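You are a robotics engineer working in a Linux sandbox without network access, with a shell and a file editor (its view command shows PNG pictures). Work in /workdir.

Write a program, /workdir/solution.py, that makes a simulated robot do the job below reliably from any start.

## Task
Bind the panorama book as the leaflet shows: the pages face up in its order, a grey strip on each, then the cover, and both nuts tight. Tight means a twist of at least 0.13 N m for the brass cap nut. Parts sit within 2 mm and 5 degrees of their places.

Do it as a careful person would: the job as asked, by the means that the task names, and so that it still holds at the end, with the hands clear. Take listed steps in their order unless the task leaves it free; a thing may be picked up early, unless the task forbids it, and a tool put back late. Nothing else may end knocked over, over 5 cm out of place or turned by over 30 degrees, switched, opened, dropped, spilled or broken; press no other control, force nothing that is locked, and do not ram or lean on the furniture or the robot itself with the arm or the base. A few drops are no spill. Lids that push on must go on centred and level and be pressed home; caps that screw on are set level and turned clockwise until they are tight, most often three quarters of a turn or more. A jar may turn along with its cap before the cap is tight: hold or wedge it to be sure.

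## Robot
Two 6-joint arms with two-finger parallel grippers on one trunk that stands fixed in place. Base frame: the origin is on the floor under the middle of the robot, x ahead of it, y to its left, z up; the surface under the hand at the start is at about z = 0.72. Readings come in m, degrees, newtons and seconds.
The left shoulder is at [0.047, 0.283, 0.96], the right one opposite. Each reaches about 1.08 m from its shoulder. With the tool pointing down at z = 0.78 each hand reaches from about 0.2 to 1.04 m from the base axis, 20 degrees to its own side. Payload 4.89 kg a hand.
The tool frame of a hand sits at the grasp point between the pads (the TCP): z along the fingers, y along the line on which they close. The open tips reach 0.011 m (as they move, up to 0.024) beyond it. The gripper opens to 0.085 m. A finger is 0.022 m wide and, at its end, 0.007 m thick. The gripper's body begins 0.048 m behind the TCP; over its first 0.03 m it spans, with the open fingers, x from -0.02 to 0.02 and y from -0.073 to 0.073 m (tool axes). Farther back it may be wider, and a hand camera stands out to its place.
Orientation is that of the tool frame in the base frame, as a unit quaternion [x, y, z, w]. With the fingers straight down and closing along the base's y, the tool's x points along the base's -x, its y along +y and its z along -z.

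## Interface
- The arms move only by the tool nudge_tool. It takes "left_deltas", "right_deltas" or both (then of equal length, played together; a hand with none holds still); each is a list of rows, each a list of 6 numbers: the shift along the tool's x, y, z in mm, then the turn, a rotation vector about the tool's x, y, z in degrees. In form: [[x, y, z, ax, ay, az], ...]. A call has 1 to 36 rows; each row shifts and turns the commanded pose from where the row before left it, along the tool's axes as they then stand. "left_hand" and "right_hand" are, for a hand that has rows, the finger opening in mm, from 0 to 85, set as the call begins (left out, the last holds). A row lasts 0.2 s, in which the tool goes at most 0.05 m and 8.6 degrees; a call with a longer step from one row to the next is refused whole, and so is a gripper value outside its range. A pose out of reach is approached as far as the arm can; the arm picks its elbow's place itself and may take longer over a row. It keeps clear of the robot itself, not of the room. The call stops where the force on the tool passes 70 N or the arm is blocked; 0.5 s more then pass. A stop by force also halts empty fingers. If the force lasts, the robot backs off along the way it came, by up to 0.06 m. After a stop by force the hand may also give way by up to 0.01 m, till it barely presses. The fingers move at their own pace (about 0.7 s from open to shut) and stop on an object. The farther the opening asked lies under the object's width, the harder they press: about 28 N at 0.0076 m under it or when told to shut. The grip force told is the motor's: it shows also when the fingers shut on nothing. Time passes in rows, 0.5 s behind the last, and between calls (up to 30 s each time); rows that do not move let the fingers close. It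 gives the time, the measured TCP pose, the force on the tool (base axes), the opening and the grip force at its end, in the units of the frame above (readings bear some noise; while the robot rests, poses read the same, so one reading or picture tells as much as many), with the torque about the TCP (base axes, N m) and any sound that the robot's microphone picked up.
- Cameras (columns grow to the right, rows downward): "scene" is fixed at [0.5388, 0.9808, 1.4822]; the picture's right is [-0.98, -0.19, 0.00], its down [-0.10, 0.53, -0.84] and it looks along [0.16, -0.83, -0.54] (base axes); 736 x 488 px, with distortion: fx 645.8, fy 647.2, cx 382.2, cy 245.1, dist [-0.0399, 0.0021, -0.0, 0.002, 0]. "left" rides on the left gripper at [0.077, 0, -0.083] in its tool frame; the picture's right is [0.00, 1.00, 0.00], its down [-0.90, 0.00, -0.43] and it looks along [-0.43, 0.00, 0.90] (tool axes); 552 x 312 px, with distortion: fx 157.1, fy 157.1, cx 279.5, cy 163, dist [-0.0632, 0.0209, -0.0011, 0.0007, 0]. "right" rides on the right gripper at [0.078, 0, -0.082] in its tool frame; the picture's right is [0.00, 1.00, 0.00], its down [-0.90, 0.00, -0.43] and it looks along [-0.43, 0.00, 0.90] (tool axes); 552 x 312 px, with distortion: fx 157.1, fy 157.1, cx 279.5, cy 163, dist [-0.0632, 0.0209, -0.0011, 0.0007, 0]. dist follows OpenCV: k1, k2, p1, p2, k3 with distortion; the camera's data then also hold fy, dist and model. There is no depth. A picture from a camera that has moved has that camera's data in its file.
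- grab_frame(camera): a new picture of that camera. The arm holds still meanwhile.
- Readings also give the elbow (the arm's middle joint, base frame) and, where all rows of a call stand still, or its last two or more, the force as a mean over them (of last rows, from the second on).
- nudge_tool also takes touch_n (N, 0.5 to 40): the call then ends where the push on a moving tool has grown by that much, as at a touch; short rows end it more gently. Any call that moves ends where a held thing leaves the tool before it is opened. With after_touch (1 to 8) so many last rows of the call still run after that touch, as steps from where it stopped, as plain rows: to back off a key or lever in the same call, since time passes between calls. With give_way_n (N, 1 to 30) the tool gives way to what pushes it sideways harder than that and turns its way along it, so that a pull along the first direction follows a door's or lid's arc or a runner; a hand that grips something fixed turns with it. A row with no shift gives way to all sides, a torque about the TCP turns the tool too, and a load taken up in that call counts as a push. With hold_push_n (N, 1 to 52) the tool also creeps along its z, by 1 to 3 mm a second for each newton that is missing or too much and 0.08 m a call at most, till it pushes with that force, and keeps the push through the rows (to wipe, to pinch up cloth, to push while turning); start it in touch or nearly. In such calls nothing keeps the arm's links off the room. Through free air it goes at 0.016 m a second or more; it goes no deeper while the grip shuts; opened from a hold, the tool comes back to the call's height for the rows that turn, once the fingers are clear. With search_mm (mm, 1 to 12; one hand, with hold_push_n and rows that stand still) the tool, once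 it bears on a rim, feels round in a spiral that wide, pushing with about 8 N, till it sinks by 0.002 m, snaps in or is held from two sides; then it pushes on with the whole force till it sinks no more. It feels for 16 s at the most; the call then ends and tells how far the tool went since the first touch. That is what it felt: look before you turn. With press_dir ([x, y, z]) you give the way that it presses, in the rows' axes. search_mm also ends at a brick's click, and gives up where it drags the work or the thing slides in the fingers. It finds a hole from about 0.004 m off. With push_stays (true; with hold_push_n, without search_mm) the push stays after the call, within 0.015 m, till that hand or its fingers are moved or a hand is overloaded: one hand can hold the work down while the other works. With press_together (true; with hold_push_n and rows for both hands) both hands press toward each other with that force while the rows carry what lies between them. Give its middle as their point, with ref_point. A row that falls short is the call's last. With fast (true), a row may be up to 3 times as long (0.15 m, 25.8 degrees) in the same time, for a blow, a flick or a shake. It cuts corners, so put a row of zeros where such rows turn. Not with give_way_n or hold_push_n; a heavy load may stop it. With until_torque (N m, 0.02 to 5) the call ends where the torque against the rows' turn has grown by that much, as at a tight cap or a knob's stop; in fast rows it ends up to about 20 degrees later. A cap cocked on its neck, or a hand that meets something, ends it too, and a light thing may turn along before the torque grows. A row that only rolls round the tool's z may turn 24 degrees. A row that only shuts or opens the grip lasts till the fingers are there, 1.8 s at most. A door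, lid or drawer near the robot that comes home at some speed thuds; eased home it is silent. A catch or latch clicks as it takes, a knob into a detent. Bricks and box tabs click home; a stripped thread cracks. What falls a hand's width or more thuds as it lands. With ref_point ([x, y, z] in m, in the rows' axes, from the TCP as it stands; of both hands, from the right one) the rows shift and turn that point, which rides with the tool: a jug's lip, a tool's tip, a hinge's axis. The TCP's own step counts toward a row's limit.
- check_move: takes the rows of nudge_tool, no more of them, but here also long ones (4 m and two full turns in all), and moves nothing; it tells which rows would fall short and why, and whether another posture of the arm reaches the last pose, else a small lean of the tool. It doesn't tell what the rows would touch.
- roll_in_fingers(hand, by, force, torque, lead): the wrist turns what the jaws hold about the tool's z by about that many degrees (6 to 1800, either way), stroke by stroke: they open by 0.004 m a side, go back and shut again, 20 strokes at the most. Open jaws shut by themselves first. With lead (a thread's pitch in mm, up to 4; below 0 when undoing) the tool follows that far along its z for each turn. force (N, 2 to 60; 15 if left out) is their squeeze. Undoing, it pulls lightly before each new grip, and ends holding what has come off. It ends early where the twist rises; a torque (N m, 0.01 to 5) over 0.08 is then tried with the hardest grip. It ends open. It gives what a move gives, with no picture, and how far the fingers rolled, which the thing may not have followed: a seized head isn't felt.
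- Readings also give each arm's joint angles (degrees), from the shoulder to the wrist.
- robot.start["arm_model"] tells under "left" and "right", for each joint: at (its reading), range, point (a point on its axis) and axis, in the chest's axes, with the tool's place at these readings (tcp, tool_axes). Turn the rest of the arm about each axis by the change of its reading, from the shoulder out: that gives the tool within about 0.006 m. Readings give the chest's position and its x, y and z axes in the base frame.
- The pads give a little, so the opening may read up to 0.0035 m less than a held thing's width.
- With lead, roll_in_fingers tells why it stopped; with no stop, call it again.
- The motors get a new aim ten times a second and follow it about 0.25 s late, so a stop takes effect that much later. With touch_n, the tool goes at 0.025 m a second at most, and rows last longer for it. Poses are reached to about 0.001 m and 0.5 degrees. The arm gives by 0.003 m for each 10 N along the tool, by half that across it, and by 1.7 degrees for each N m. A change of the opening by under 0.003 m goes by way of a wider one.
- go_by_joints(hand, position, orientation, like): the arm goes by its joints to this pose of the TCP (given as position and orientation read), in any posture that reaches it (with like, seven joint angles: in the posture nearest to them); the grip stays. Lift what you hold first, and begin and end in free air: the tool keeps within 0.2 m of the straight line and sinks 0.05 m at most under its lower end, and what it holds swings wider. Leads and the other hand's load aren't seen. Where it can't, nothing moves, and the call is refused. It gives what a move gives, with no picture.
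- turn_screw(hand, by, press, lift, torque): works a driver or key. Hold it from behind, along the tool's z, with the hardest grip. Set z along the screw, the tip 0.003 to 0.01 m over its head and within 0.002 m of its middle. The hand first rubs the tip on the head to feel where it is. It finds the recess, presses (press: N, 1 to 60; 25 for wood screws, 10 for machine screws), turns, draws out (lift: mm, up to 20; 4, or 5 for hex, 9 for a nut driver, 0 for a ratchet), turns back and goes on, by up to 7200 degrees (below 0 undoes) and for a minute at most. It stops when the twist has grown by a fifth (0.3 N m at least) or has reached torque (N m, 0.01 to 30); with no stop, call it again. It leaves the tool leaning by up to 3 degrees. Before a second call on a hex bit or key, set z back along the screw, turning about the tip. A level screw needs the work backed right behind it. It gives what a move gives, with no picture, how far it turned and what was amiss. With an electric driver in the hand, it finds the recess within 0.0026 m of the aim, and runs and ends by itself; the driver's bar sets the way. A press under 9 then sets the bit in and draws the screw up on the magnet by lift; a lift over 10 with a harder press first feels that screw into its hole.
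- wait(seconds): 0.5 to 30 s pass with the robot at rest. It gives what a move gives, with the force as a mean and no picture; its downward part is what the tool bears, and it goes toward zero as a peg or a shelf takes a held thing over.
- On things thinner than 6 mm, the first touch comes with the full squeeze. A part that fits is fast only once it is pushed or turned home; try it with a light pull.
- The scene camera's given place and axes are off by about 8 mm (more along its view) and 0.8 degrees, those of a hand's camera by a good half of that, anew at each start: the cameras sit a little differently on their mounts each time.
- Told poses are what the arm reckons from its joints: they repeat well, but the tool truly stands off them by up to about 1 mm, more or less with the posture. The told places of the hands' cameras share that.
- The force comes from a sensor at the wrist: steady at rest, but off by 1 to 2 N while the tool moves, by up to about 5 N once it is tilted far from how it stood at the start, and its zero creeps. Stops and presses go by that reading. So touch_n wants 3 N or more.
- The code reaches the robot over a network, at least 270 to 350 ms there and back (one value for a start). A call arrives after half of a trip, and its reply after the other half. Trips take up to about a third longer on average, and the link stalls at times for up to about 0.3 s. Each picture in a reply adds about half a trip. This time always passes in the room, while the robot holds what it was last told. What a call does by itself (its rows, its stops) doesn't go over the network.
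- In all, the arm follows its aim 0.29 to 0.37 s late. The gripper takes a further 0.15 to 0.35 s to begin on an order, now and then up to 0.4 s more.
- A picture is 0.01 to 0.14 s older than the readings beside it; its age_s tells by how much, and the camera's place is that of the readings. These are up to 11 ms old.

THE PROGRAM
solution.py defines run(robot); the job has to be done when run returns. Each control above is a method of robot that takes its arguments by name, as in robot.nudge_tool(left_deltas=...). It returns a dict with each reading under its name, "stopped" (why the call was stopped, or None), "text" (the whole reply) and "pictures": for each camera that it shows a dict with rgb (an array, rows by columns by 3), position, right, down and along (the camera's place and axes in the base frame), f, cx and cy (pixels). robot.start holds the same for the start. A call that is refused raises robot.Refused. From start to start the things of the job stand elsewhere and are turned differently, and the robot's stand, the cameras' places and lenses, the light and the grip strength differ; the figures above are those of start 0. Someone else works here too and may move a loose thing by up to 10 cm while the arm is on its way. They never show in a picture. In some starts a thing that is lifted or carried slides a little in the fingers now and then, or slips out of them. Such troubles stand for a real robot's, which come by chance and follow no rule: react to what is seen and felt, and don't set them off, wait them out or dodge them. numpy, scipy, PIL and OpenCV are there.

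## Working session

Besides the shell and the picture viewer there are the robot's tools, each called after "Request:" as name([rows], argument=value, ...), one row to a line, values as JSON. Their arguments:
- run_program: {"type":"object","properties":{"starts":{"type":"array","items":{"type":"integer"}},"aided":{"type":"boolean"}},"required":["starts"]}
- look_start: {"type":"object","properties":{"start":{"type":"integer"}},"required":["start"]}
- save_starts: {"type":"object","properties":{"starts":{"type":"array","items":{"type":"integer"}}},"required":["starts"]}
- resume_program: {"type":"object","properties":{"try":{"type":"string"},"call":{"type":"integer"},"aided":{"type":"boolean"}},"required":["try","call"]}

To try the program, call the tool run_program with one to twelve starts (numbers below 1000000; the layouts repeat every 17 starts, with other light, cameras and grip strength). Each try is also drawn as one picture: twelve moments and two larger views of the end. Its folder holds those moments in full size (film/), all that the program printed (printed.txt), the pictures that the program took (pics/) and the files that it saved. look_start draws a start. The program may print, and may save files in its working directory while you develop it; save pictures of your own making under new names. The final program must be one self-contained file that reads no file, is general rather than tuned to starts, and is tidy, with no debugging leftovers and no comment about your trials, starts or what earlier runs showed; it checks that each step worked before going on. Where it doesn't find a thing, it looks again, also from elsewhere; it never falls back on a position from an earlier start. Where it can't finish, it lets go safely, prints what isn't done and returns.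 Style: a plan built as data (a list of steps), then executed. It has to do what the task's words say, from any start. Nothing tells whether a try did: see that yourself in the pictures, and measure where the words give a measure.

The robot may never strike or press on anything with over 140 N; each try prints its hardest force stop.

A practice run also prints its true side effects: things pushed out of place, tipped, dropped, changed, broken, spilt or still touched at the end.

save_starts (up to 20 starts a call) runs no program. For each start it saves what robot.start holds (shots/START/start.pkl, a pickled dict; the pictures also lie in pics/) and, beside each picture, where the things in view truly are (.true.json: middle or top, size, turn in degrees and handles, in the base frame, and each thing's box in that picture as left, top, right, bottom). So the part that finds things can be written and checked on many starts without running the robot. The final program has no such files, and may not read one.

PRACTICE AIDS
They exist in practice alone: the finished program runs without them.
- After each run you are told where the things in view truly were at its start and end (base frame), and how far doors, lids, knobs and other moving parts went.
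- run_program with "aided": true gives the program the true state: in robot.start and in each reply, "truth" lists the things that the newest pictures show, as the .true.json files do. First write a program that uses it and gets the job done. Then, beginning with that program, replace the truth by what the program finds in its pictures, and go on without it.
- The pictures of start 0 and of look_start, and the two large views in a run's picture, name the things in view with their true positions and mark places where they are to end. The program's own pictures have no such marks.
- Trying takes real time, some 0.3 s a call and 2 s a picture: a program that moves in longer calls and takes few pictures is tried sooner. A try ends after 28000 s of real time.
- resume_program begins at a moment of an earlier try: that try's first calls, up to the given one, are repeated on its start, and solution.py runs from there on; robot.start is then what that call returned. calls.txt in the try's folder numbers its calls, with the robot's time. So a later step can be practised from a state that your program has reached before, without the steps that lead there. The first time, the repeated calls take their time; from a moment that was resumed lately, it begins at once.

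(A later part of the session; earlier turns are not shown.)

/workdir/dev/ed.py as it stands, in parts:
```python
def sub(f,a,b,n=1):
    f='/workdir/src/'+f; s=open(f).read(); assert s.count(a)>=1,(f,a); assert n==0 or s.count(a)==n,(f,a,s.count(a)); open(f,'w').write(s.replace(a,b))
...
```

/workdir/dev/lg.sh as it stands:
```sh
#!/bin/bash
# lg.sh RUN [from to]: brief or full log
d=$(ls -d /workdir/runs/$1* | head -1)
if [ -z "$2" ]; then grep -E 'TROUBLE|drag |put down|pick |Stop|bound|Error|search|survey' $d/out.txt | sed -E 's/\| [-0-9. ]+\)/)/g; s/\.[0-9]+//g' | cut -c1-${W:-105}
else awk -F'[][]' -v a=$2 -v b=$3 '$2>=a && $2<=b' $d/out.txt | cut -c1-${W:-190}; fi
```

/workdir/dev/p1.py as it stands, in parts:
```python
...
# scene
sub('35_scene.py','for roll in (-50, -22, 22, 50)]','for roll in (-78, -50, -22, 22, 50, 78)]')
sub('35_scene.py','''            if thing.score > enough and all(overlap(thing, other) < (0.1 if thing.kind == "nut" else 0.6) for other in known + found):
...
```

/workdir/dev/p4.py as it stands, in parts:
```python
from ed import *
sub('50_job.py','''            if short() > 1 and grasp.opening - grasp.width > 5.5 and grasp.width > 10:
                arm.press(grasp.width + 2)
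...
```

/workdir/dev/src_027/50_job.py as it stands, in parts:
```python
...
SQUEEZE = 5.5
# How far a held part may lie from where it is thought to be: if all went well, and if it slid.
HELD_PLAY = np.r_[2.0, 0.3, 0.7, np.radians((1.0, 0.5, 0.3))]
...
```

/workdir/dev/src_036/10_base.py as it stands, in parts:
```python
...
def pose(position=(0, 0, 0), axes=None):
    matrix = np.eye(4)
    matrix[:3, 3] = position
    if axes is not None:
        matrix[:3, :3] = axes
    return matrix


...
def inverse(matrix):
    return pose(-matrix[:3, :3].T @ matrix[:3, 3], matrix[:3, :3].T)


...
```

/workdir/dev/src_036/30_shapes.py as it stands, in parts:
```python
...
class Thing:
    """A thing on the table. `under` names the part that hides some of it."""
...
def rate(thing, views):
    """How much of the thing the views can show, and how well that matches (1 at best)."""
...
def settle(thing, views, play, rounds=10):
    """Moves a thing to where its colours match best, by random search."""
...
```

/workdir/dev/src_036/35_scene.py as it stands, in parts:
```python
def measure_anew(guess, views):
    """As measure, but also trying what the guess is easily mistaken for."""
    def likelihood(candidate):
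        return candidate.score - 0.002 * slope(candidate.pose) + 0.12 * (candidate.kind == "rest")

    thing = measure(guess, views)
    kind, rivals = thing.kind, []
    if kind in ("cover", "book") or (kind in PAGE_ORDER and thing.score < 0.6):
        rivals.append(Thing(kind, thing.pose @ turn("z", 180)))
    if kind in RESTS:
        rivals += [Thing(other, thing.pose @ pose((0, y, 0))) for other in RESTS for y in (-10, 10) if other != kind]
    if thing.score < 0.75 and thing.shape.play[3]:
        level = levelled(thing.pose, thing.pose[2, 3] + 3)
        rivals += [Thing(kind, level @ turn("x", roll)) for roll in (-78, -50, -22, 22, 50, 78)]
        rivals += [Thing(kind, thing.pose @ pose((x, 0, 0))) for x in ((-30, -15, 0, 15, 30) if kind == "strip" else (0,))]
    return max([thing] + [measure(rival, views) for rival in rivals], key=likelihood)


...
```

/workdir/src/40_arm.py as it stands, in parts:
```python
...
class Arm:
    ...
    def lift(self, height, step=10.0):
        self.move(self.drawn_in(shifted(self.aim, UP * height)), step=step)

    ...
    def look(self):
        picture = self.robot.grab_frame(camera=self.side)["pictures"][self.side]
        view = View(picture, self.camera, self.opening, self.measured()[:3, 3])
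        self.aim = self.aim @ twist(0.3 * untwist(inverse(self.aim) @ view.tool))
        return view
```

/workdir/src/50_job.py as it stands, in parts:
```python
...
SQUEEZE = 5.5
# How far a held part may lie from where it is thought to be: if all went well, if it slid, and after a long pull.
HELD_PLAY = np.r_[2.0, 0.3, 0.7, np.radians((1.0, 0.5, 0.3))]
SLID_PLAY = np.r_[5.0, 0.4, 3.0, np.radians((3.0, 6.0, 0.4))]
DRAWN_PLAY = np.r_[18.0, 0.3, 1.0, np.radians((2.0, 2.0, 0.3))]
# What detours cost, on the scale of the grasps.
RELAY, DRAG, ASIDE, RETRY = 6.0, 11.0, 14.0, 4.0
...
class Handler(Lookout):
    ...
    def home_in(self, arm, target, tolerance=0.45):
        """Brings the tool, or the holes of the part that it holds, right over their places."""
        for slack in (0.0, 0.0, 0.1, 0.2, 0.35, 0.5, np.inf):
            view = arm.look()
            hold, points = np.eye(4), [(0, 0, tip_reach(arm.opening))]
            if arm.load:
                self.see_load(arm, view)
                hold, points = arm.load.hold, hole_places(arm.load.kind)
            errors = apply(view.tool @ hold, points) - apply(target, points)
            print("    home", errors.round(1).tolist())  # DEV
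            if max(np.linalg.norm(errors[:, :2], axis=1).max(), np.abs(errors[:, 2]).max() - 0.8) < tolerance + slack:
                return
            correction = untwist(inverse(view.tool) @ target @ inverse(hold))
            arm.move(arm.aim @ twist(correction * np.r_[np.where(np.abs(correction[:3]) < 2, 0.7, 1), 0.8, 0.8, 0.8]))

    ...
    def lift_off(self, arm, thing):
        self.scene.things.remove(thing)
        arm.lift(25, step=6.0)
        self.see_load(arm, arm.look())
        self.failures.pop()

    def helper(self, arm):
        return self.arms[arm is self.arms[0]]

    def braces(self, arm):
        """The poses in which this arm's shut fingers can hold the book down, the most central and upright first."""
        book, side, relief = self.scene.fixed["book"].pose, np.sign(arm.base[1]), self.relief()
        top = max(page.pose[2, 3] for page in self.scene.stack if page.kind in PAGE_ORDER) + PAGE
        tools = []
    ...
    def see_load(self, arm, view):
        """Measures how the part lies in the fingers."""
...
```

```bash
cd /workdir/dev; python3 - <<'E'
from ed import *
sub('50_job.py','''        arm.lift(25, step=6.0)
        self.see_load(arm, arm.look())
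        self.failures.pop()
''','''        arm.lift(25, step=6.0)
        view, load = arm.look(), arm.load
        if load.kind == "strip" and not load.askew:
            # The long edges do not tell where along its length a strip is held.
            holds = {x: load.anchor @ pose((x, 0, 0)) for x in range(-60, 61, 3)}
            best = max(holds, key=lambda x: rate(Thing("strip", view.tool @ holds[x]), [view])[1] + 0.12 * (x == 0))
            print("    along", best)  # DEV
            load.anchor = holds[best]
        self.see_load(arm, view)
        self.failures.pop()
''')
sub('50_job.py','''            view = arm.look()
            slid = settle(Thing("strip", view.tool @ arm.load.hold), [view], DRAWN_PLAY)
            arm.load.hold = arm.load.anchor = inverse(view.tool) @ slid.pose
''','')
sub('50_job.py','''DRAWN_PLAY = np.r_[18.0, 0.3, 1.0, np.radians((2.0, 2.0, 0.3))]
''','')
sub('50_job.py','if all went well, if it slid, and after a long pull.','if all went well, and if it slid.')
sub('35_scene.py','((-30, -15, 0, 15, 30) if kind == "strip" else (0,))','(range(-45, 46, 15) if kind == "strip" else (0,))')
E
grep -A3 "probe" ../runs/036_start6[48]/out.txt ../runs/030_start{47,49,51,58}/out.txt | grep -E "held|probe" | cut -c1-190; for s in 73 71 74 68 61 62 65 67 76 70 64; do echo == $s; ./lg.sh 036_start$s | grep -E "drag|put down|survey|TROUBLE" | cut -c1-80 | tr '\n' ';' | sed -E 's/\([^)]*\)//g; s/TROUBLE the (right|left) arm stopped: stopped in row [0-9]+/SLIP/g; s/survey \[[^;]*/survey/g; s/: the held[^;]*//g'; echo; done
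```

```text
../runs/036_start64/out.txt:[237]     probe [1. 1.]
../runs/036_start64/out.txt-[243]     held (1.4 0.1 -0.6 | 0.1 -0.7 -0.1) (-1.9 0.0 -0.5 | -1.5 -3.2 0.0) met 27 39 0.85
../runs/036_start64/out.txt-[245]     held (0.1 0.0 0.2 | -0.3 0.1 0.0) (0.1 -0.1 0.1 | -2.9 -0.1 -0.0) met 39 40 0.87
../runs/036_start68/out.txt:[414]     probe [ 1.9 -2.6]
../runs/036_start68/out.txt-[420]     held (-2.2 -0.1 0.3 | 0.1 -0.5 0.1) (-2.8 -0.3 1.2 | -0.1 -2.6 -0.2) met 24 30 0.84
../runs/036_start68/out.txt-[422]     held (0.8 0.1 -0.1 | -0.1 0.3 0.0) (0.9 0.1 -0.3 | 0.3 0.2 0.0) met 34 34 0.82
../runs/030_start47/out.txt:[232]     probe [0.2 0.5]
../runs/030_start47/out.txt-[238]     held (-1.3 -0.0 1.5 | -0.4 -0.2 -0.1) (-1.3 -0.0 1.8 | -1.9 -0.2 -0.0) met 36 37 0.87
../runs/030_start47/out.txt-[240]     held (-1.2 -0.0 1.7 | -0.5 -0.3 -0.0) (-1.2 -0.1 2.1 | -2.3 0.0 -0.0) met 37 38 0.88
../runs/030_start49/out.txt:[306]     probe [-1.  -0.2]
../runs/030_start49/out.txt-[312]     held (-1.4 -0.0 1.1 | 0.0 -0.6 -0.0) (-4.5 -0.0 3.6 | 0.9 -0.0 -0.1) met 27 31 0.81
../runs/030_start49/out.txt-[314]     held (-1.7 -0.0 1.3 | -0.0 -0.6 0.0) (-4.6 -0.1 3.7 | -1.4 -0.0 -0.0) met 30 36 0.81
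../runs/030_start51/out.txt:[321]     probe [2.6 3.4]
../runs/030_start51/out.txt:[400]     probe [ 4.2 -0.3]
../runs/030_start51/out.txt:[403]     probe [3.3 0.1]
../runs/030_start51/out.txt:[414]     probe [ 0.9 -0. ]
../runs/030_start51/out.txt-[420]     held (-2.2 0.1 1.6 | -0.2 -0.9 0.1) (-3.0 0.1 2.2 | -1.4 -1.0 0.1) met 30 32 0.76
../runs/030_start51/out.txt-[422]     held (-2.7 0.0 1.4 | -0.1 -0.9 0.0) (-3.2 -0.2 -0.6 | -1.2 0.9 0.0) met 23 21 0.73
../runs/030_start58/out.txt:[200]     probe [ 0.  -0.6]
../runs/030_start58/out.txt-[206]     held (-0.3 -0.5 -0.3 | 0.2 -0.1 0.4) (1.3 -0.5 -12.7 | 2.2 -16.7 1.0) met 24 21 0.79
../runs/030_start58/out.txt-[208]     held (0.1 -0.4 -0.3 | 0.3 -0.2 0.1) (4.5 0.5 -10.5 | 1.0 -13.3 -0.8) met 21 20 0.74
== 73
[0] == step survey;[34] survey;[75] SLIP ;[217] drag strip right False  [ -5. -67.   0.] ;[282] drag strip right False  [  -5. -127.    0.] ;[301] drag strip right False  [-66.  11.   0.] ;[374] drag strip right False  [-4. 67.  0.] ;
== 71
[0] == step survey;[34] survey;[322] survey;
== 74
[0] == step survey;[34] survey;[313] survey;[318] drag strip right True  [-25.  14.   0.] ;[422] survey;[427] drag strip right False  [ 4. 97.  0.] ;[444] drag strip right False  [   1. -101.    0.] ;[459] drag strip right True  [ -1. 128.   0.] ;[534] put down nut  roll 8 cost 3 ;[602] put down nut  roll 8 cost 4 ;
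== 68
[0] == step survey;[34] survey;[370] TROUBLE the left arm stopped: fell short;[373] SLIP : the force on ;[375] TROUBLE the left arm stopped: fell short;[420] put down strip  roll -3 cost 2 ;[513] SLIP ;[632] survey;[742] put down nut  roll 8 cost 4 ;
== 61
[0] == step survey;[34] survey;[74] TROUBLE the fingers missed the red part;[86] TROUBLE the fingers missed the red part;[163] SLIP ;[349] put down purple  roll 0 cost 0 ;[496] put down nut  roll -8 cost 3 ;
== 62
[0] == step survey;[34] survey;[152] SLIP ;[274] drag strip right False  [-41.   2.   0.] ;[296] SLIP ;[354] drag strip left False  [-37.  -1.   0.] ;[404] SLIP ;[418] SLIP ;[539] survey;[633] TROUBLE the right arm stopped: fell short;
== 65
[0] == step survey;[34] survey;[252] survey;[413] TROUBLE the nut has slid in the fingers;[414] put down nut  roll 0 cost 3 ;
== 67
[0] == step survey;[34] survey;[191] SLIP ;[329] SLIP ;[400] SLIP ;[442] put down nut  roll 0 cost 5 ;[513] put down nut  roll -24 cost 4 ;
== 76
[0] == step survey;[34] survey;[366] put down nut  roll -24 cost 4 ;[434] put down nut  roll -24 cost 4 ;
== 70
[0] == step survey;[34] survey;[231] SLIP ;[432] put down nut  roll -8 cost 4 ;
== 64
[0] == step survey;[34] survey;[243] put down strip  roll -0 cost 2 ;[365] TROUBLE the strip part does not lie on the posts;[490] put down nut  roll 8 cost 3 ;[562] put down nut  roll -16 cost 4 ;
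```

```bash
cd /workdir/dev; F='held|home|wedged\?|seat|down F|down T|last look|touch|press|grip '; ./lg.sh 036_start74 262 482 | grep -Ev "$F" | cut -c1-200; python3 rl.py truth 036_start74 317 325 426 440 456 470 | tr ')' '\n' | grep -E "strip|^[0-9]" | grep -v " 860,\| 859,"
```

```text
[272] == step thread strip
[272]   moves [('str', -479, 'r', 'g', 0.4), ('str', -475, 'r', 'g', 1.3), ('str', -463, 'r', 'g', 10.3), ('str', -101, 'r', 'd', 14.0)]
[276] inspect r strip [ 873. -479.  725.] -> []
[276]   moves [('str', -475, 'r', 'g', -0.3), ('str', -101, 'r', 'd', 14.0), ('str', -101, 'r', 'd', 16.3), ('str', -101, 'l', 'd', 16.5)]
[280] inspect r strip [ 761. -476.  727.] -> []
[280]   moves [('str', -101, 'r', 'd', 14.0), ('str', -101, 'r', 'd', 16.3), ('str', -101, 'l', 'd', 16.5)]
[313] survey [('pur', 660, 29, 0.9), ('cov', 625, -265, 1.2), ('str', 622, -101, 0.7), ('str', 783, -58, 0.4), ('nut', 931, 54, 0.9), ('nut', 901, 0, 0.8), ('res', 734, -284, 0.5), ('res', 7
[313]   moves [('str', -101, 'r', 'd', 14.0), ('str', -57, 'r', 'd', 14.0), ('str', -101, 'r', 'd', 18.0), ('str', -101, 'l', 'd', 18.3)]
[318] inspect r strip [ 622. -101.  723.] -> [([622.2, -100.6, 721.8], 0, 0.81)]
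[318]   moves [('str', -100, 'r', 'd', 14.4), ('str', -100, 'l', 'd', 15.7)]
[318] drag strip right True (622.2 -100.6 720.0 | 0.0 0.0 91.0) [-25.  14.   0.] (0.0 4.0 27.5 | -0.0 -0.0 -0.0)
[324]   dragged (-15.0 25.8 3.1 | -0.2 -0.0 0.4) [-0.3  0.2  0.4] None
[329] inspect r strip [604. -90. 722.] -> [([609.0, -91.8, 721.8], 0, 0.84)]
[329]   moves [('str', -91, 'r', 'g', 2.9), ('str', -91, 'l', 'g', 4.4)]
[329] pick strip right (609.0 -91.8 720.0 | 0.0 0.0 91.2) 0.84 cost 2.5 w 16/19 True (-0.0 0.0 24.3 | -0.0 -0.0 0.0)
[362] == step thread purple
[362]   moves [('pur', 28, 'l', 'g', -0.2), ('pur', 28, 'r', 'g', -0.1)]
[367] inspect l purple [660.  29. 737.] -> [([659.3, 29.0, 737.8], 6, 0.94)]
[367]   moves [('pur', 28, 'l', 'g', -1.2), ('pur', 28, 'r', 'g', -0.1)]
[367] pick purple left (659.0 29.0 735.0 | 9.8 0.9 176.1) 0.94 cost 0.2 w 56/66 False (-15.0 0.0 18.3 | -0.0 -0.0 0.0)
[388] == step thread strip
[388]   moves []
[422] survey [('cov', 625, -265, 1.2), ('str', 781, -55, 0.3), ('nut', 931, 54, 0.9), ('nut', 901, 0, 0.8), ('sho', 705, -53, 0.6), ('res', 734, -284, 0.5), ('res', 737, 200, 0.8)]
[422]   moves [('str', -54, 'r', 'd', 14.0), ('str', -54, 'r', 'g', 19.5), ('str', -54, 'l', 'g', 19.6)]
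[427] inspect r strip [781. -55. 731.] -> [([783.2, -57.6, 730.4], 43, 0.35)]
[427]   moves [('str', -57, 'r', 'd', 14.7), ('str', -57, 'l', 'd', 15.8)]
[427] drag strip right False (784.4 -57.6 731.7 | -101.6 -102.2 40.7) [ 4. 97.  0.] (-81.5 -19.8 -16.5 | 99.3 96.8 -49.5)
[435]   dragged (-4.4 97.2 10.0 | -0.1 -0.1 0.2) [ 0.1 -0.3 -0.5] None
[440] inspect r strip [786.  10. 730.] -> []
[440]   moves [('str', -42, 'r', 'd', 14.0), ('str', -42, 'r', 'd', 18.2), ('str', -42, 'l', 'd', 19.0)]
[444] inspect r strip [788. -43. 722.] -> [([789.1, -41.8, 723.1], 23, 0.77)]
[444]   moves [('str', -41, 'r', 'd', 13.7), ('str', -41, 'l', 'd', 14.8)]
[444] drag strip right False (788.4 -41.8 721.5 | 17.6 18.3 89.0) [   1. -101.    0.] (83.8 12.2 22.1 | -38.9 -0.4 0.0)
[450]   dragged (100.9 1.1 -2.7 | -0.4 0.1 -0.0) [0.3 1.  0.1] None
[455] inspect r strip [ 790. -113.  723.] -> []
[455]   moves [('str', -42, 'r', 'd', 14.0), ('str', -42, 'r', 'd', 16.4), ('str', -42, 'l', 'd', 16.5)]
[459] inspect r strip [789. -43. 723.] -> [([788.9, -42.2, 721.8], 0, 0.79)]
[459]   moves [('str', -42, 'r', 'd', 17.9), ('str', -42, 'l', 'd', 19.0)]
[459] drag strip right True (788.9 -42.2 720.0 | 0.0 0.0 90.4) [ -1. 128.   0.] (-4.4 4.7 30.1 | -21.4 -10.9 0.0)
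[466]   dragged (-123.6 9.0 27.0 | -0.0 0.1 -0.0) [ 0.5 -4.   5.5] None
[471] inspect r strip [786.  46. 722.] -> [([799.0, 37.0, 721.8], 0, 0.77)]
[471]   moves [('str', 36, 'r', 'g', 2.4), ('str', 36, 'l', 'g', 3.4)]
[471] pick strip right (799.0 37.0 720.0 | 0.0 0.0 84.2) 0.77 cost 1.6 w 16/26 True (40.0 -0.0 24.3 | -0.0 -0.0 0.0)
316 [('red', 840, -50, 744, -90, 0
, ('strip', 861, -50, 756, 90, 0
, ('strip', 621, -100, 722, 91, 0
, ('strip', 781, -56, 728, 91, 59
322 [('red', 840, -50, 744, -90, 0
, ('strip', 861, -50, 756, 90, 0
, ('strip', 621, -100, 722, 91, 0
, ('strip', 781, -56, 728, 91, 59
425 [('red', 840, -50, 744, -90, 0
, ('strip', 861, -50, 756, 90, 0
, ('strip', 781, -56, 728, 91, 59
440 [('red', 840, -50, 744, -90, 0
, ('strip', 861, -50, 756, 90, 0
, ('strip', 787, -42, 722, 91, 0
455 [('red', 840, -50, 744, -90, 0
, ('strip', 787, -42, 722, 91, 0
469 [('red', 840, -50, 744, -90, 0
, ('strip', 798, 38, 722, 84, 0
```

```bash
cd /workdir/dev; F='held|home|wedged\?|seat|down F|down T|last look|touch|press|grip '; ./lg.sh 036_start62 495 548 | grep -Ev "$F" | cut -c1-220; echo; ./lg.sh 036_start65 34 34 | cut -c1-400;  ./lg.sh 036_start65 205 260 | grep -Ev "$F" | cut -c1-220; echo; ./lg.sh 036_start71 34 34 | cut -c1-400; ./lg.sh 036_start71 280 330 | grep -Ev "$F" | cut -c1-220; echo; ./lg.sh 036_start68 590 660 | grep -Ev "$F" | cut -c1-220
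```

```text
[498]   stroke [-0.3  0.1  3.8] [0.9 1.4 2.2] 0.04
[505] == step screw 1
[505]   moves []
[539] survey [('nut', 805, -177, 1.0), ('res', 733, 202, 0.9), ('res', 730, -306, 0.7), ('sho', 692, -50, 0.9)]
[539]   moves [('nut', -177, 'r', 'g', -0.3), ('nut', -177, 'l', 'g', 6.2)]
[544]    nut gap 0.5 ['0.906 0.30', '0.906 -0.01', '0.862 -0.35', '0.862 0.30']
[544] inspect r nut [ 805. -177.  726.] -> [([806.2, -178.3, 725.7], 0, 0.99)]
[544]   moves [('nut', -178, 'r', 'g', -1.3), ('nut', -178, 'l', 'g', 6.8)]
[544] pick nut right (806.2 -178.3 720.0 | 0.0 0.0 2.9) 0.99 cost 0.0 w 18/28 False (-0.0 -0.0 27.2 | 0.0 -0.0 0.0)

[34] survey [('cov', 627, -262, 1.2), ('pur', 874, 168, 1.0), ('red', 736, 234, 0.9), ('gre', 696, 42, 0.9), ('blu', 881, -260, 0.9), ('yel', 715, -262, 0.9), ('str', 549, 217, 0.9), ('str',
[219] == step thread blue
[219]   moves []
[252] survey [('cov', 627, -262, 1.2), ('pur', 874, 168, 1.0), ('blu', 882, -260, 0.8), ('str', 694, -126, 0.8), ('str', 674, 277, 0.9), ('nut', 850, 31, 0.9), ('nut', 829, -132, 1.0), ('sho
[252]   moves [('blu', -260, 'r', 'g', 1.4), ('blu', -260, 'l', 'd', 12.6), ('blu', -260, 'l', 'g', 16.6)]
[257] inspect r blue [ 882. -260.  732.] -> [([881.9, -259.8, 733.0], 22, 0.96)]
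[257]   moves [('blu', -259, 'r', 'g', 1.5), ('blu', -259, 'l', 'd', 12.6), ('blu', -259, 'l', 'g', 19.9)]
[257] pick blue right (881.0 -260.2 730.5 | 14.2 22.1 112.2) 0.96 cost 2.7 w 55/65 True (-0.0 2.8 17.7 | -10.0 -0.0 -0.0)

[34] survey [('cov', 828, -331, 1.2), ('red', 866, 179, 0.9), ('gre', 662, 146, 0.9), ('blu', 917, -84, 0.9), ('pur', 745, 275, 0.8), ('yel', 714, -49, 0.8), ('str', 605, 142, 0.9), ('str', 
[289] == step thread purple
[289]   moves []
[322] survey [('pur', 745, 275, 0.8), ('cov', 828, -332, 1.1), ('str', 665, 4, 0.6), ('str', 764, 276, 0.4), ('nut', 817, -102, 0.7), ('nut', 897, 42, 0.9), ('res', 756, -236, 0.9), ('sho', 
[322]   moves [('pur', 274, 'l', 'g', 0.9), ('pur', 274, 'r', 'g', 2.1)]
[326] inspect l purple [745. 275. 738.] -> [([744.8, 274.3, 737.2], 6, 0.82)]
[326]   moves [('pur', 274, 'l', 'g', 3.7), ('pur', 274, 'r', 'g', 6.0)]
[326] pick purple left (744.8 274.6 734.5 | 5.2 4.1 -85.0) 0.82 cost 6.1 w 56/58 False (10.0 0.0 18.3 | 0.0 -0.0 0.0)

[594] == step thread cover
[594]   moves [('cov', -62, 'r', 'd', 14.0)]
[599] inspect r cover [850. -63. 741.] -> []
[599]   moves []
[632] survey [('cov', 665, -355, 1.2), ('str', 891, -478, 0.6), ('nut', 919, -114, 0.9), ('nut', 899, -4, 0.5), ('sho', 679, -67, 0.7), ('res', 770, -319, 0.6), ('res', 755, 186, 1.0)]
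[632]   moves [('cov', -354, 'r', 'g', -0.5), ('cov', -354, 'l', 'g', 7.0)]
[637] inspect r cover [ 665. -355.  737.] -> [([665.3, -354.1, 737.2], 6, 1.19)]
[637]   moves [('cov', -354, 'r', 'g', -1.6), ('cov', -354, 'l', 'g', 7.0)]
[637] pick cover right (665.3 -354.3 735.2 | -4.7 4.6 78.5) 1.19 cost 0.0 w 56/66 True (-0.0 0.0 20.6 | -0.0 -0.0 -0.0)
[651] inspect r cover [ 733. -236.  739.] -> [([733.4, -255.0, 739.0], 0, 1.19)]
[651]   moves [('cov', -254, 'r', 'g', -1.5), ('cov', -254, 'l', 'g', 0.8)]
[651] pick cover right (733.4 -255.0 737.0 | 0.0 0.0 16.4) 1.19 cost 0.0 w 56/66 False (-0.0 -0.0 18.3 | 0.0 -0.0 0.0)
```

```bash
cd /workdir/dev; python3 rl.py calls 036_start64 206 217 | cut -c1-170;  python3 rl.py calls 036_start64 236 243 | cut -c1-170
```

```text
206 nudge r 6 [ -0.1 110.   -0.2   0.1   0.    0. ] {'right_hand': 85.0} t468.0 [822.5 -26.6 832.1] w84.8 g0 [-0.3, -0.1, -0.1] 
207 look right
208 nudge r 6 [ 72.5 -53.2  31.7   0.    0.    0.7] {'right_hand': 26.0} t478.3 [ 784.4 -107.3  800.8] w26.4 g0 [-0.1, 0.7, 0.2] 
209 look right
210 nudge r 2 [-0.9 -0.5  6.9  0.1  0.  -0.9] {} t480.5 [ 785.7 -107.6  793. ] w26.4 g0 [-1.1, 0.0, 0.6] 
211 nudge r 14 [ 0.   0.  22.5  0.   0.   0. ] {'touch_n': 3.5} t484.2 [ 784.9 -107.4  771.3] w26.4 g0 [-0.8, -0.4, 0.9] 
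212 nudge r 2 [ 0.  0. -3.  0.  0.  0.] {} t485.6 [ 785.1 -107.4  774.7] w26.4 g0 [-0.7, 0.4, 0.0] 
213 nudge r 1 [0. 0. 0. 0. 0. 0.] {'right_hand': 10.5} t487.1 [ 785.1 -107.3  774.4] w15.9 g14 [-1.1, -0.2, 0.4] 
214 nudge r 1 [0. 0. 0. 0. 0. 0.] {'right_hand': 0.0} t488.7 [ 785.3 -107.2  774.4] w15.9 g30 [-0.7, -0.1, 1.6] 
215 nudge l 19 [-335.3 -475.6  421.2   38.     0.     0. ] {'left_hand': 0.0} t493.6 [834.4 -19.7 807.7] w0.0 g23 [-0.9, -0.6, -0.9] 
216 nudge l 21 [ 0.  20.3 26.   0.   0.   0. ] {'touch_n': 3.5} t498.8 [834.7 -19.8 779. ] w0.0 g23 [0.1, -0.9, 0.1] stopped in row 21 (left hand): the force on the tool 
217 nudge l 6 [0. 0. 0. 0. 0. 0.] {'hold_push_n': 35.0, 'press_dir': [9.650348470981657e-17, 0.6156614753256584, 0.788010753606722], 'push_stays': True} t501.0 [834.6 -19
236 nudge r 31 [1.  0.9 0.  0.  0.  0. ] {} t639.6 [763.  -96.6 774.9] w16.4 g31 [19.6, -4.6, 0.0] 
237 nudge r 31 [1.  0.4 0.  0.  0.  0. ] {} t647.6 [755.8 -93.4 774.7] w15.9 g31 [0.2, -0.7, 0.4] 
238 nudge r 16 [10.5  5.8 -8.   0.   0.   0. ] {'touch_n': 5} t651.8 [745.  -91.  781.7] w15.9 g31 [-0.2, -0.3, 0.2] 
239 nudge l 5 [ -0.1 -28.3 -35.    0.    0.    0. ] {} t653.8 [834.2 -20.4 803.5] w0.0 g23 [-0.6, -0.8, -1.1] 
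240 nudge l 21 [ 335.8  471.8 -395.3  -37.9   -0.1   -0.2] {} t659.0 [ 498.6  598.7 1020.5] w0.0 g24 [0.1, -0.3, -0.1] 
241 look right
242 nudge r 6 [  0.1  -0.  -25.    0.    0.    0. ] {} t662.7 [744.9 -90.9 806.7] w15.9 g31 [0.1, -0.3, 0.2] 
243 look right
```

```bash
cd /workdir; ls; wc -l src/*; grep -n "def unwedge" -A75 src/50_job.py
```

```text
dev
pics
runs
shots
solution.py
src
start0
v
   125 src/10_base.py
   250 src/20_camera.py
   276 src/30_shapes.py
   368 src/35_scene.py
   155 src/40_arm.py
   208 src/45_grasps.py
   829 src/50_job.py
  2211 total
448:    def unwedge(self, move):
449-        """Draws a strip out of the bound page that it sticks in, or part of the way, while the other hand holds the book down."""
450-        arm, helper, strip, free = move.arm, self.helper(move.arm), move.thing, False
451-        tool = self.approach(arm, move.grasp)
452-        unloaded = arm.force, arm.torque
453-        self.close_on(arm, move.grasp, tool)
454-        try:
455-            arm.grip(0)
456-            self.hold_book(helper, move.brace)
457-            free = self.draw(arm, unit(move.shift), *unloaded)
458-        finally:
459-            strip.pose = arm.measured() @ arm.load.hold
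460-            if not free:
461-                arm.load = None
462-                arm.follow(arm.path(arm.measured(), step=3.0), lag=30)
463-                arm.grip(move.grasp.opening)
464-            helper.follow(helper.path(*self.way_to_book(helper, move.brace)[::-1], step=10.0), lag=50)
465-            helper.aim = helper.measured()
466-        self.park(helper)
467-        if free:
468-            self.lift_off(arm, strip)
469-            self.put_down(arm, self.arms)
470-            self.measure_book()
471-        else:
472-            arm.lift(25)
473-            self.inspect(arm, strip)
474-
475-    def way_to_book(self, arm, brace):
476-        """The poses by which the helping hand comes in from its own side."""
477-        return [arm.drawn_in(shifted(brace, (0, 150 * np.sign(arm.base[1]), 85))), shifted(brace, UP * 25)]
478-
479-    def hold_book(self, arm, brace):
480-        print("  brace", fmt(brace), fmt(inverse(self.scene.fixed["book"].pose) @ brace @ pose((0, 0, 24))), clearances([brace], self.helper(arm).aim).round())  # DEV
481-        arm.move(*self.way_to_book(arm, brace), opening=0)
482-        if not arm.feel(shifted(brace, -UP * 8), slow=16):
483-            raise Trouble("the helping hand did not meet the book")
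484-        arm.bear_down(HOLD_DOWN, *[arm.aim] * 4, push_stays=True)
485-
486-    def draw(self, arm, way, force_zero, torque_zero):
487-        """Keeps up as hard a pull, along the held strip and across it, as the grip can bear. Tells whether it came free."""
488-        axes = levelled(arm.aim, 0)[:3, :2].T
489-        ways = np.where(axes @ way < 0, -1, 1)[:, None] * axes
490-        wanted = np.minimum(ways @ way * (60, 45), (min(0.68 * arm.grip_force, 24), 35))
491-        bearable, turned, trail = 0.013 * arm.grip_force, 0.0, [arm.measured()]
492-        print("  draw", way, wanted.round(1), force_zero, torque_zero)  # DEV
493-        while len(trail) < 15 or (distance(trail[-1], trail[-15]) > 1.5 and distance(trail[-1], trail[0]) < 120):
494-            pull, torque = ways @ (force_zero - arm.force), arm.torque - torque_zero
495-            if len(trail) > 3 and np.linalg.norm(pull) < 4.5:
496-                print("    probe", pull.round(1))  # DEV
497-                if not arm.feel(shifted(arm.aim, 12 * way + 8 * UP), slow=15, force=5):
498-                    return arm.holds
499-                arm.follow(arm.path(trail[-1], step=2.0), lag=30)
500-            lack = np.minimum(wanted - pull, (10, 25 * (bearable - abs(torque))))
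501-            yielding = np.clip(turned + 8 * torque, -12, 12) - turned
502-            turned += yielding
503-            target = pose(arm.aim[:3, 3] + GIVE * lack @ ways, turn("z", yielding)[:3, :3] @ arm.aim[:3, :3])
504-            ways = apply(turn("z", yielding), ways)
505-            stop = arm.follow(arm.path(target, step=2.0) + [target] * 30, lag=30)
506-            trail.append(arm.measured())
507-            if len(trail) < 14 or len(trail) % 5 == 0: print("   ", len(trail), (ways @ (force_zero - arm.force)).round(1), "%.2f %.1f" % (arm.torque - torque_zero, turned), (trail[-1] - trail[0])[:3, 3].round(1), "%.1f" % arm.opening, arm.reading[self.helper(arm).side + "_wrist_force"], stop)  # DEV
508-            if stop or not arm.holds or clearances(trail[-1:], self.helper(arm).aim)[0] < 8:
509-                break
510-        return False
511-
512-    def see_load(self, arm, view):
513-        """Measures how the part lies in the fingers."""
514-        load = arm.load
515-        if not arm.holds:
516-            raise Trouble(f"the {load.kind} part is not in the fingers")
517-        if load.askew:
518-            return
519-        start = view.tool @ load.anchor
520-        play = load.shape.play > 0
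521-        place = fit_edges(load.shape, start, [view], HELD_PLAY * play, (2.5, 2))
522-        slid = settle(Thing(load.kind, start), [view], SLID_PLAY * play).pose
523-        slid = fit_edges(load.shape, slid, [view], SLID_PLAY * play)
```

```bash
cd /workdir; cat src/10_base.py src/40_arm.py
```

```text
"""Binds the panorama book: five pages with a strip on each, the cover, two cap nuts.

The hand cameras are calibrated on the spot, the loose parts are found by colour and measured by
fitting their edges, and each step of PLAN is then picked, threaded on the posts and checked.
Lengths are in mm and poses are 4 x 4 matrices in the base frame unless said otherwise.
"""
import copy
import itertools
from dataclasses import dataclass, replace
from functools import cached_property

import cv2
import numpy as np
from scipy.optimize import least_squares
from scipy.spatial.transform import Rotation

PAGE_ORDER = ("red", "yellow", "green", "blue", "purple")
PLAN = [{"do": "survey"},
        *({"do": "thread", "part": part} for page in PAGE_ORDER for part in (page, "strip")),
        {"do": "thread", "part": "cover"},
        *({"do": "screw", "post": post} for post in (0, 1)),
        *({"do": "tighten", "post": post} for post in (1, 0, 1)),
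        {"do": "withdraw"}]

TABLE = 720.0
UP = np.array([0.0, 0.0, 1.0])


class Trouble(Exception):
    """A step did not work out as it should."""


# ---------------------------------------------------------------------------------- geometry

def pose(position=(0, 0, 0), axes=None):
    matrix = np.eye(4)
    matrix[:3, 3] = position
    if axes is not None:
        matrix[:3, :3] = axes
    return matrix


def poses(positions, axes=np.eye(3)):
    matrices = np.tile(np.eye(4), (len(positions), 1, 1))
    matrices[:, :3, :3], matrices[:, :3, 3] = axes, positions
    return matrices


def turn(axis, degrees):
    return pose(axes=Rotation.from_euler(axis, degrees, degrees=True).as_matrix())


def twist(vector):
    """The pose for a shift and a rotation vector (radians)."""
    return pose(vector[:3], Rotation.from_rotvec(vector[3:6]).as_matrix())


def untwist(matrix):
    return np.r_[matrix[:3, 3], Rotation.from_matrix(matrix[:3, :3]).as_rotvec()]


def inverse(matrix):
    return pose(-matrix[:3, :3].T @ matrix[:3, 3], matrix[:3, :3].T)


def apply(matrix, points):
    return np.asarray(points, float) @ matrix[:3, :3].T + matrix[:3, 3]


def shifted(matrix, shift):
    return pose(shift) @ matrix


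def levelled(matrix, height):
    return pose(np.r_[matrix[:2, 3], height]) @ turn("z", heading(matrix))


def distance(first, second):
    return np.linalg.norm((first - second)[:3, 3])


def unit(vectors):
    return vectors / np.maximum(np.linalg.norm(vectors, axis=-1, keepdims=True), 1e-12)


def wrap(degrees):
    return (degrees + 180.0) % 360.0 - 180.0


def heading(matrix):
    return np.degrees(np.arctan2(matrix[1, 0], matrix[0, 0]))


def slope(matrix):
    """Angle between the pose's z axis and the vertical, whichever way up."""
    return np.degrees(np.arccos(min(1.0, abs(matrix[2, 2]))))


def lattice(*axes):
    return np.stack(np.meshgrid(*axes, indexing="ij"), -1).reshape(-1, len(axes)).astype(float)


def corners(box):
    return lattice(box[0:2], box[2:4], box[4:6])


FINGERS_DOWN = turn("y", 180)


def tool_pose(position, yaw, lean=(0.0, 0.0)):
    """Fingers down, turned by yaw, then leant by a level rotation vector (radians)."""
    return twist(np.r_[position, lean, 0.0]) @ turn("z", yaw) @ FINGERS_DOWN


def yaw_and_lean(tool):
    axis = np.cross(-UP, tool[:3, 2])
    lean = unit(axis) * np.arccos(np.clip(-tool[2, 2], -1, 1))
    return heading(twist(np.r_[0, 0, 0, -lean]) @ tool @ FINGERS_DOWN), lean[:2]


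def tip_reach(opening):
    """How far the finger tips stand beyond the TCP; they swing forward as they close."""
    return float(np.interp(opening, (0, 16, 26, 40, 48, 56, 63, 70, 78, 85),
                           (24.0, 24.3, 23.8, 22.5, 21.3, 19.8, 18.2, 16.3, 13.6, 10.8)))

# -------------------------------------------------------------------------------------- arms

WRIST_LIMIT = 168.0


class Arm:
    """One arm with its gripper and camera. `aim` follows the pose that the arm is told."""

    def __init__(self, robot, side):
        self.robot, self.side, self.reading = robot, side, robot.start
        model = robot.start["arm_model"][side]
        joints = (np.array(model["point"]) + robot.start["chest position"]) * 1000
        across = np.array(model["axis"][1])
        links = np.diff(joints[2:5], axis=0)
        self.base = joints[0]
        self.span = np.linalg.norm(links - np.outer(links @ across, across), axis=1).sum()
        self.offset = (joints[5] - joints[0]) @ across
        self.wrist_link = abs((joints[6] - joints[5]) @ model["axis"][5])
        self.hand_length = np.linalg.norm((np.array(model["tcp"]) - model["point"][6]) * 1000) + self.wrist_link
        self.aim = self.measured()
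        self.camera = Camera(robot.start["pictures"][side], self.aim)
        self.load = None

    def measured(self):
        axes = Rotation.from_quat(self.reading[self.side + "_orientation"]).as_matrix()
        return pose(np.array(self.reading[self.side + "_position"]) * 1000, axes)

    @property
    def opening(self):
        return self.reading[self.side + "_gripper_width"] * 1000

    @property
    def force(self):
        return np.array(self.reading[self.side + "_wrist_force"])

    @property
    def torque(self):
        return self.reading[self.side + "_ft_torque"][2]

    @property
    def grip_force(self):
        return self.reading[self.side + "_grip_force"]

    @property
    def holds(self):
        return bool(self.load) and -min(3, 0.7 * self.load.width) < self.opening - self.load.width < 4 and self.grip_force > 5

    def posture(self, tool):
        """Spare reach, turn of the last joint, bearing of the arm and the two wrist centres."""
        along = tool[:3, 2]
        outer = tool[:3, 3] - self.hand_length * along
        ray = (outer - self.base)[:2]
        bearing = np.arctan2(ray[1], ray[0]) - np.arcsin(self.offset / np.linalg.norm(ray))
        ahead = np.array([np.cos(bearing), np.sin(bearing), 0.0])
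        across = np.array([-ahead[1], ahead[0], 0.0])
        link = unit(np.array([-along[2] * across[1], along[2] * across[0],
                              along[0] * across[1] - along[1] * across[0]]))
        inner = outer - self.wrist_link * link
        spare = self.span - np.hypot((inner - self.base) @ ahead, inner[2] - self.base[2])
        roll = np.degrees(np.arctan2(-link @ tool[:3, 1], -link @ tool[:3, 0]))
        return spare, roll, np.degrees(bearing), inner, outer

    def reaches(self, tool, spare=3.0):
        room, roll = self.posture(tool)[:2]
        return room >= spare and abs(roll) <= WRIST_LIMIT

    def outward(self, point):
        return unit(np.r_[(point - self.base)[:2], 0.0])

    def drawn_in(self, tool, spare=3.0):
        """The pose, moved toward the shoulder as far as it takes to be within reach."""
        for _ in range(4):
            lack = spare - self.posture(tool)[0]
            if lack > 0:
                tool = shifted(tool, -lack * self.outward(tool[:3, 3]))
        return tool

    def between(self, start, end, step, angle):
        """Poses from start to end; the wrist turns the way that its joint allows."""
        ends = []
        for tool in (start, end):
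            yaw, lean = yaw_and_lean(tool)
            _, roll, bearing = self.posture(tool)[:3]
            ends.append(np.r_[tool[:3, 3], roll + bearing + wrap(yaw - roll - bearing), lean])
        change = ends[1] - ends[0]
        swing = np.hypot(change[3], np.degrees(np.linalg.norm(change[4:])))
        count = max(1, int(np.ceil(max(np.linalg.norm(change[:3]) / step, swing / angle))))
        states = (ends[0] + change * i / count for i in range(1, count))
        return [self.drawn_in(tool_pose(s[:3], s[3], s[4:]), 1.0) for s in states] + [end]

    def path(self, *targets, step=44.0):
        path = [self.aim]
        for target in targets:
            path += self.between(path[-1], target, step, 7.5)
        return path

    def follow(self, path, opening=None, lag=8.0, **options):
        """Goes along the poses. Returns why the arm stopped short, or None."""
        if opening is not None:
            options[self.side + "_hand"] = float(np.clip(opening, 0, 85))
        while len(path) > 1:
            part, path = path[:37], path[36:]
            steps = [untwist(inverse(a) @ b) for a, b in zip(part, part[1:])]
            options[self.side + "_deltas"] = [np.r_[s[:3], np.degrees(s[3:])].round(4).tolist() for s in steps]
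            self.reading = self.robot.nudge_tool(**options)
            self.aim = part[-1]
            if self.reading["stopped"] or distance(self.measured(), self.aim) > lag:
                self.aim = self.measured()
                return self.reading["stopped"] or "fell short"
        return None

    def move(self, *targets, opening=None, step=44.0):
        path = self.path(*targets, step=step)
        reason = self.follow(path + path[-1:], opening)
        if reason:
            raise Trouble(f"the {self.side} arm stopped: {reason}")
        if np.degrees(np.linalg.norm(untwist(inverse(self.aim) @ self.measured())[3:])) > 1.2:
            self.aim = pose(self.aim[:3, 3], self.measured()[:3, :3])

    def feel(self, target, slow=8.0, force=3.5):
        """Goes straight to the target, the last mm slowly. Tells whether it touched something."""
        way = (target - self.aim)[:3, 3]
        near = shifted(target, -unit(way) * min(slow, np.linalg.norm(way)))
        if self.follow(self.path(near, step=4.0) + self.between(near, target, 1.0, 2.0), touch_n=force) is None:
            return False
        self.aim = shifted(target, unit(way) * (unit(way) @ (self.measured() - target)[:3, 3]))
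        return True

    def press(self, opening=None):
        """Keeps a light push along the fingers for a moment, or while they move."""
        self.follow([self.aim] * 4, opening, hold_push_n=4)
        self.aim = self.measured()

    def bear_down(self, force, *targets, **options):
        """Pushes straight down, on the spot or on the way through the targets."""
        down = self.aim[:3, :3].T @ -UP
        self.follow([self.aim] * 2 + self.path(*targets, step=2.5), hold_push_n=force, press_dir=down.tolist(), **options)
        self.aim = self.measured()

    def roll(self, degrees, step, **options):
        """Turns the hand about its own axis. Returns why it stopped short, or None."""
        angles = np.linspace(0, degrees, int(abs(degrees) / step) + 2)
        return self.follow([self.aim @ turn("z", angle) for angle in angles], **options)

    def lift(self, height, step=10.0):
        self.move(self.drawn_in(shifted(self.aim, UP * height)), step=step)

    def grip(self, opening):
        self.move(opening=opening)

    def look(self):
        picture = self.robot.grab_frame(camera=self.side)["pictures"][self.side]
        view = View(picture, self.camera, self.opening, self.measured()[:3, 3])
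        self.aim = self.aim @ twist(0.3 * untwist(inverse(self.aim) @ view.tool))
        return view
```

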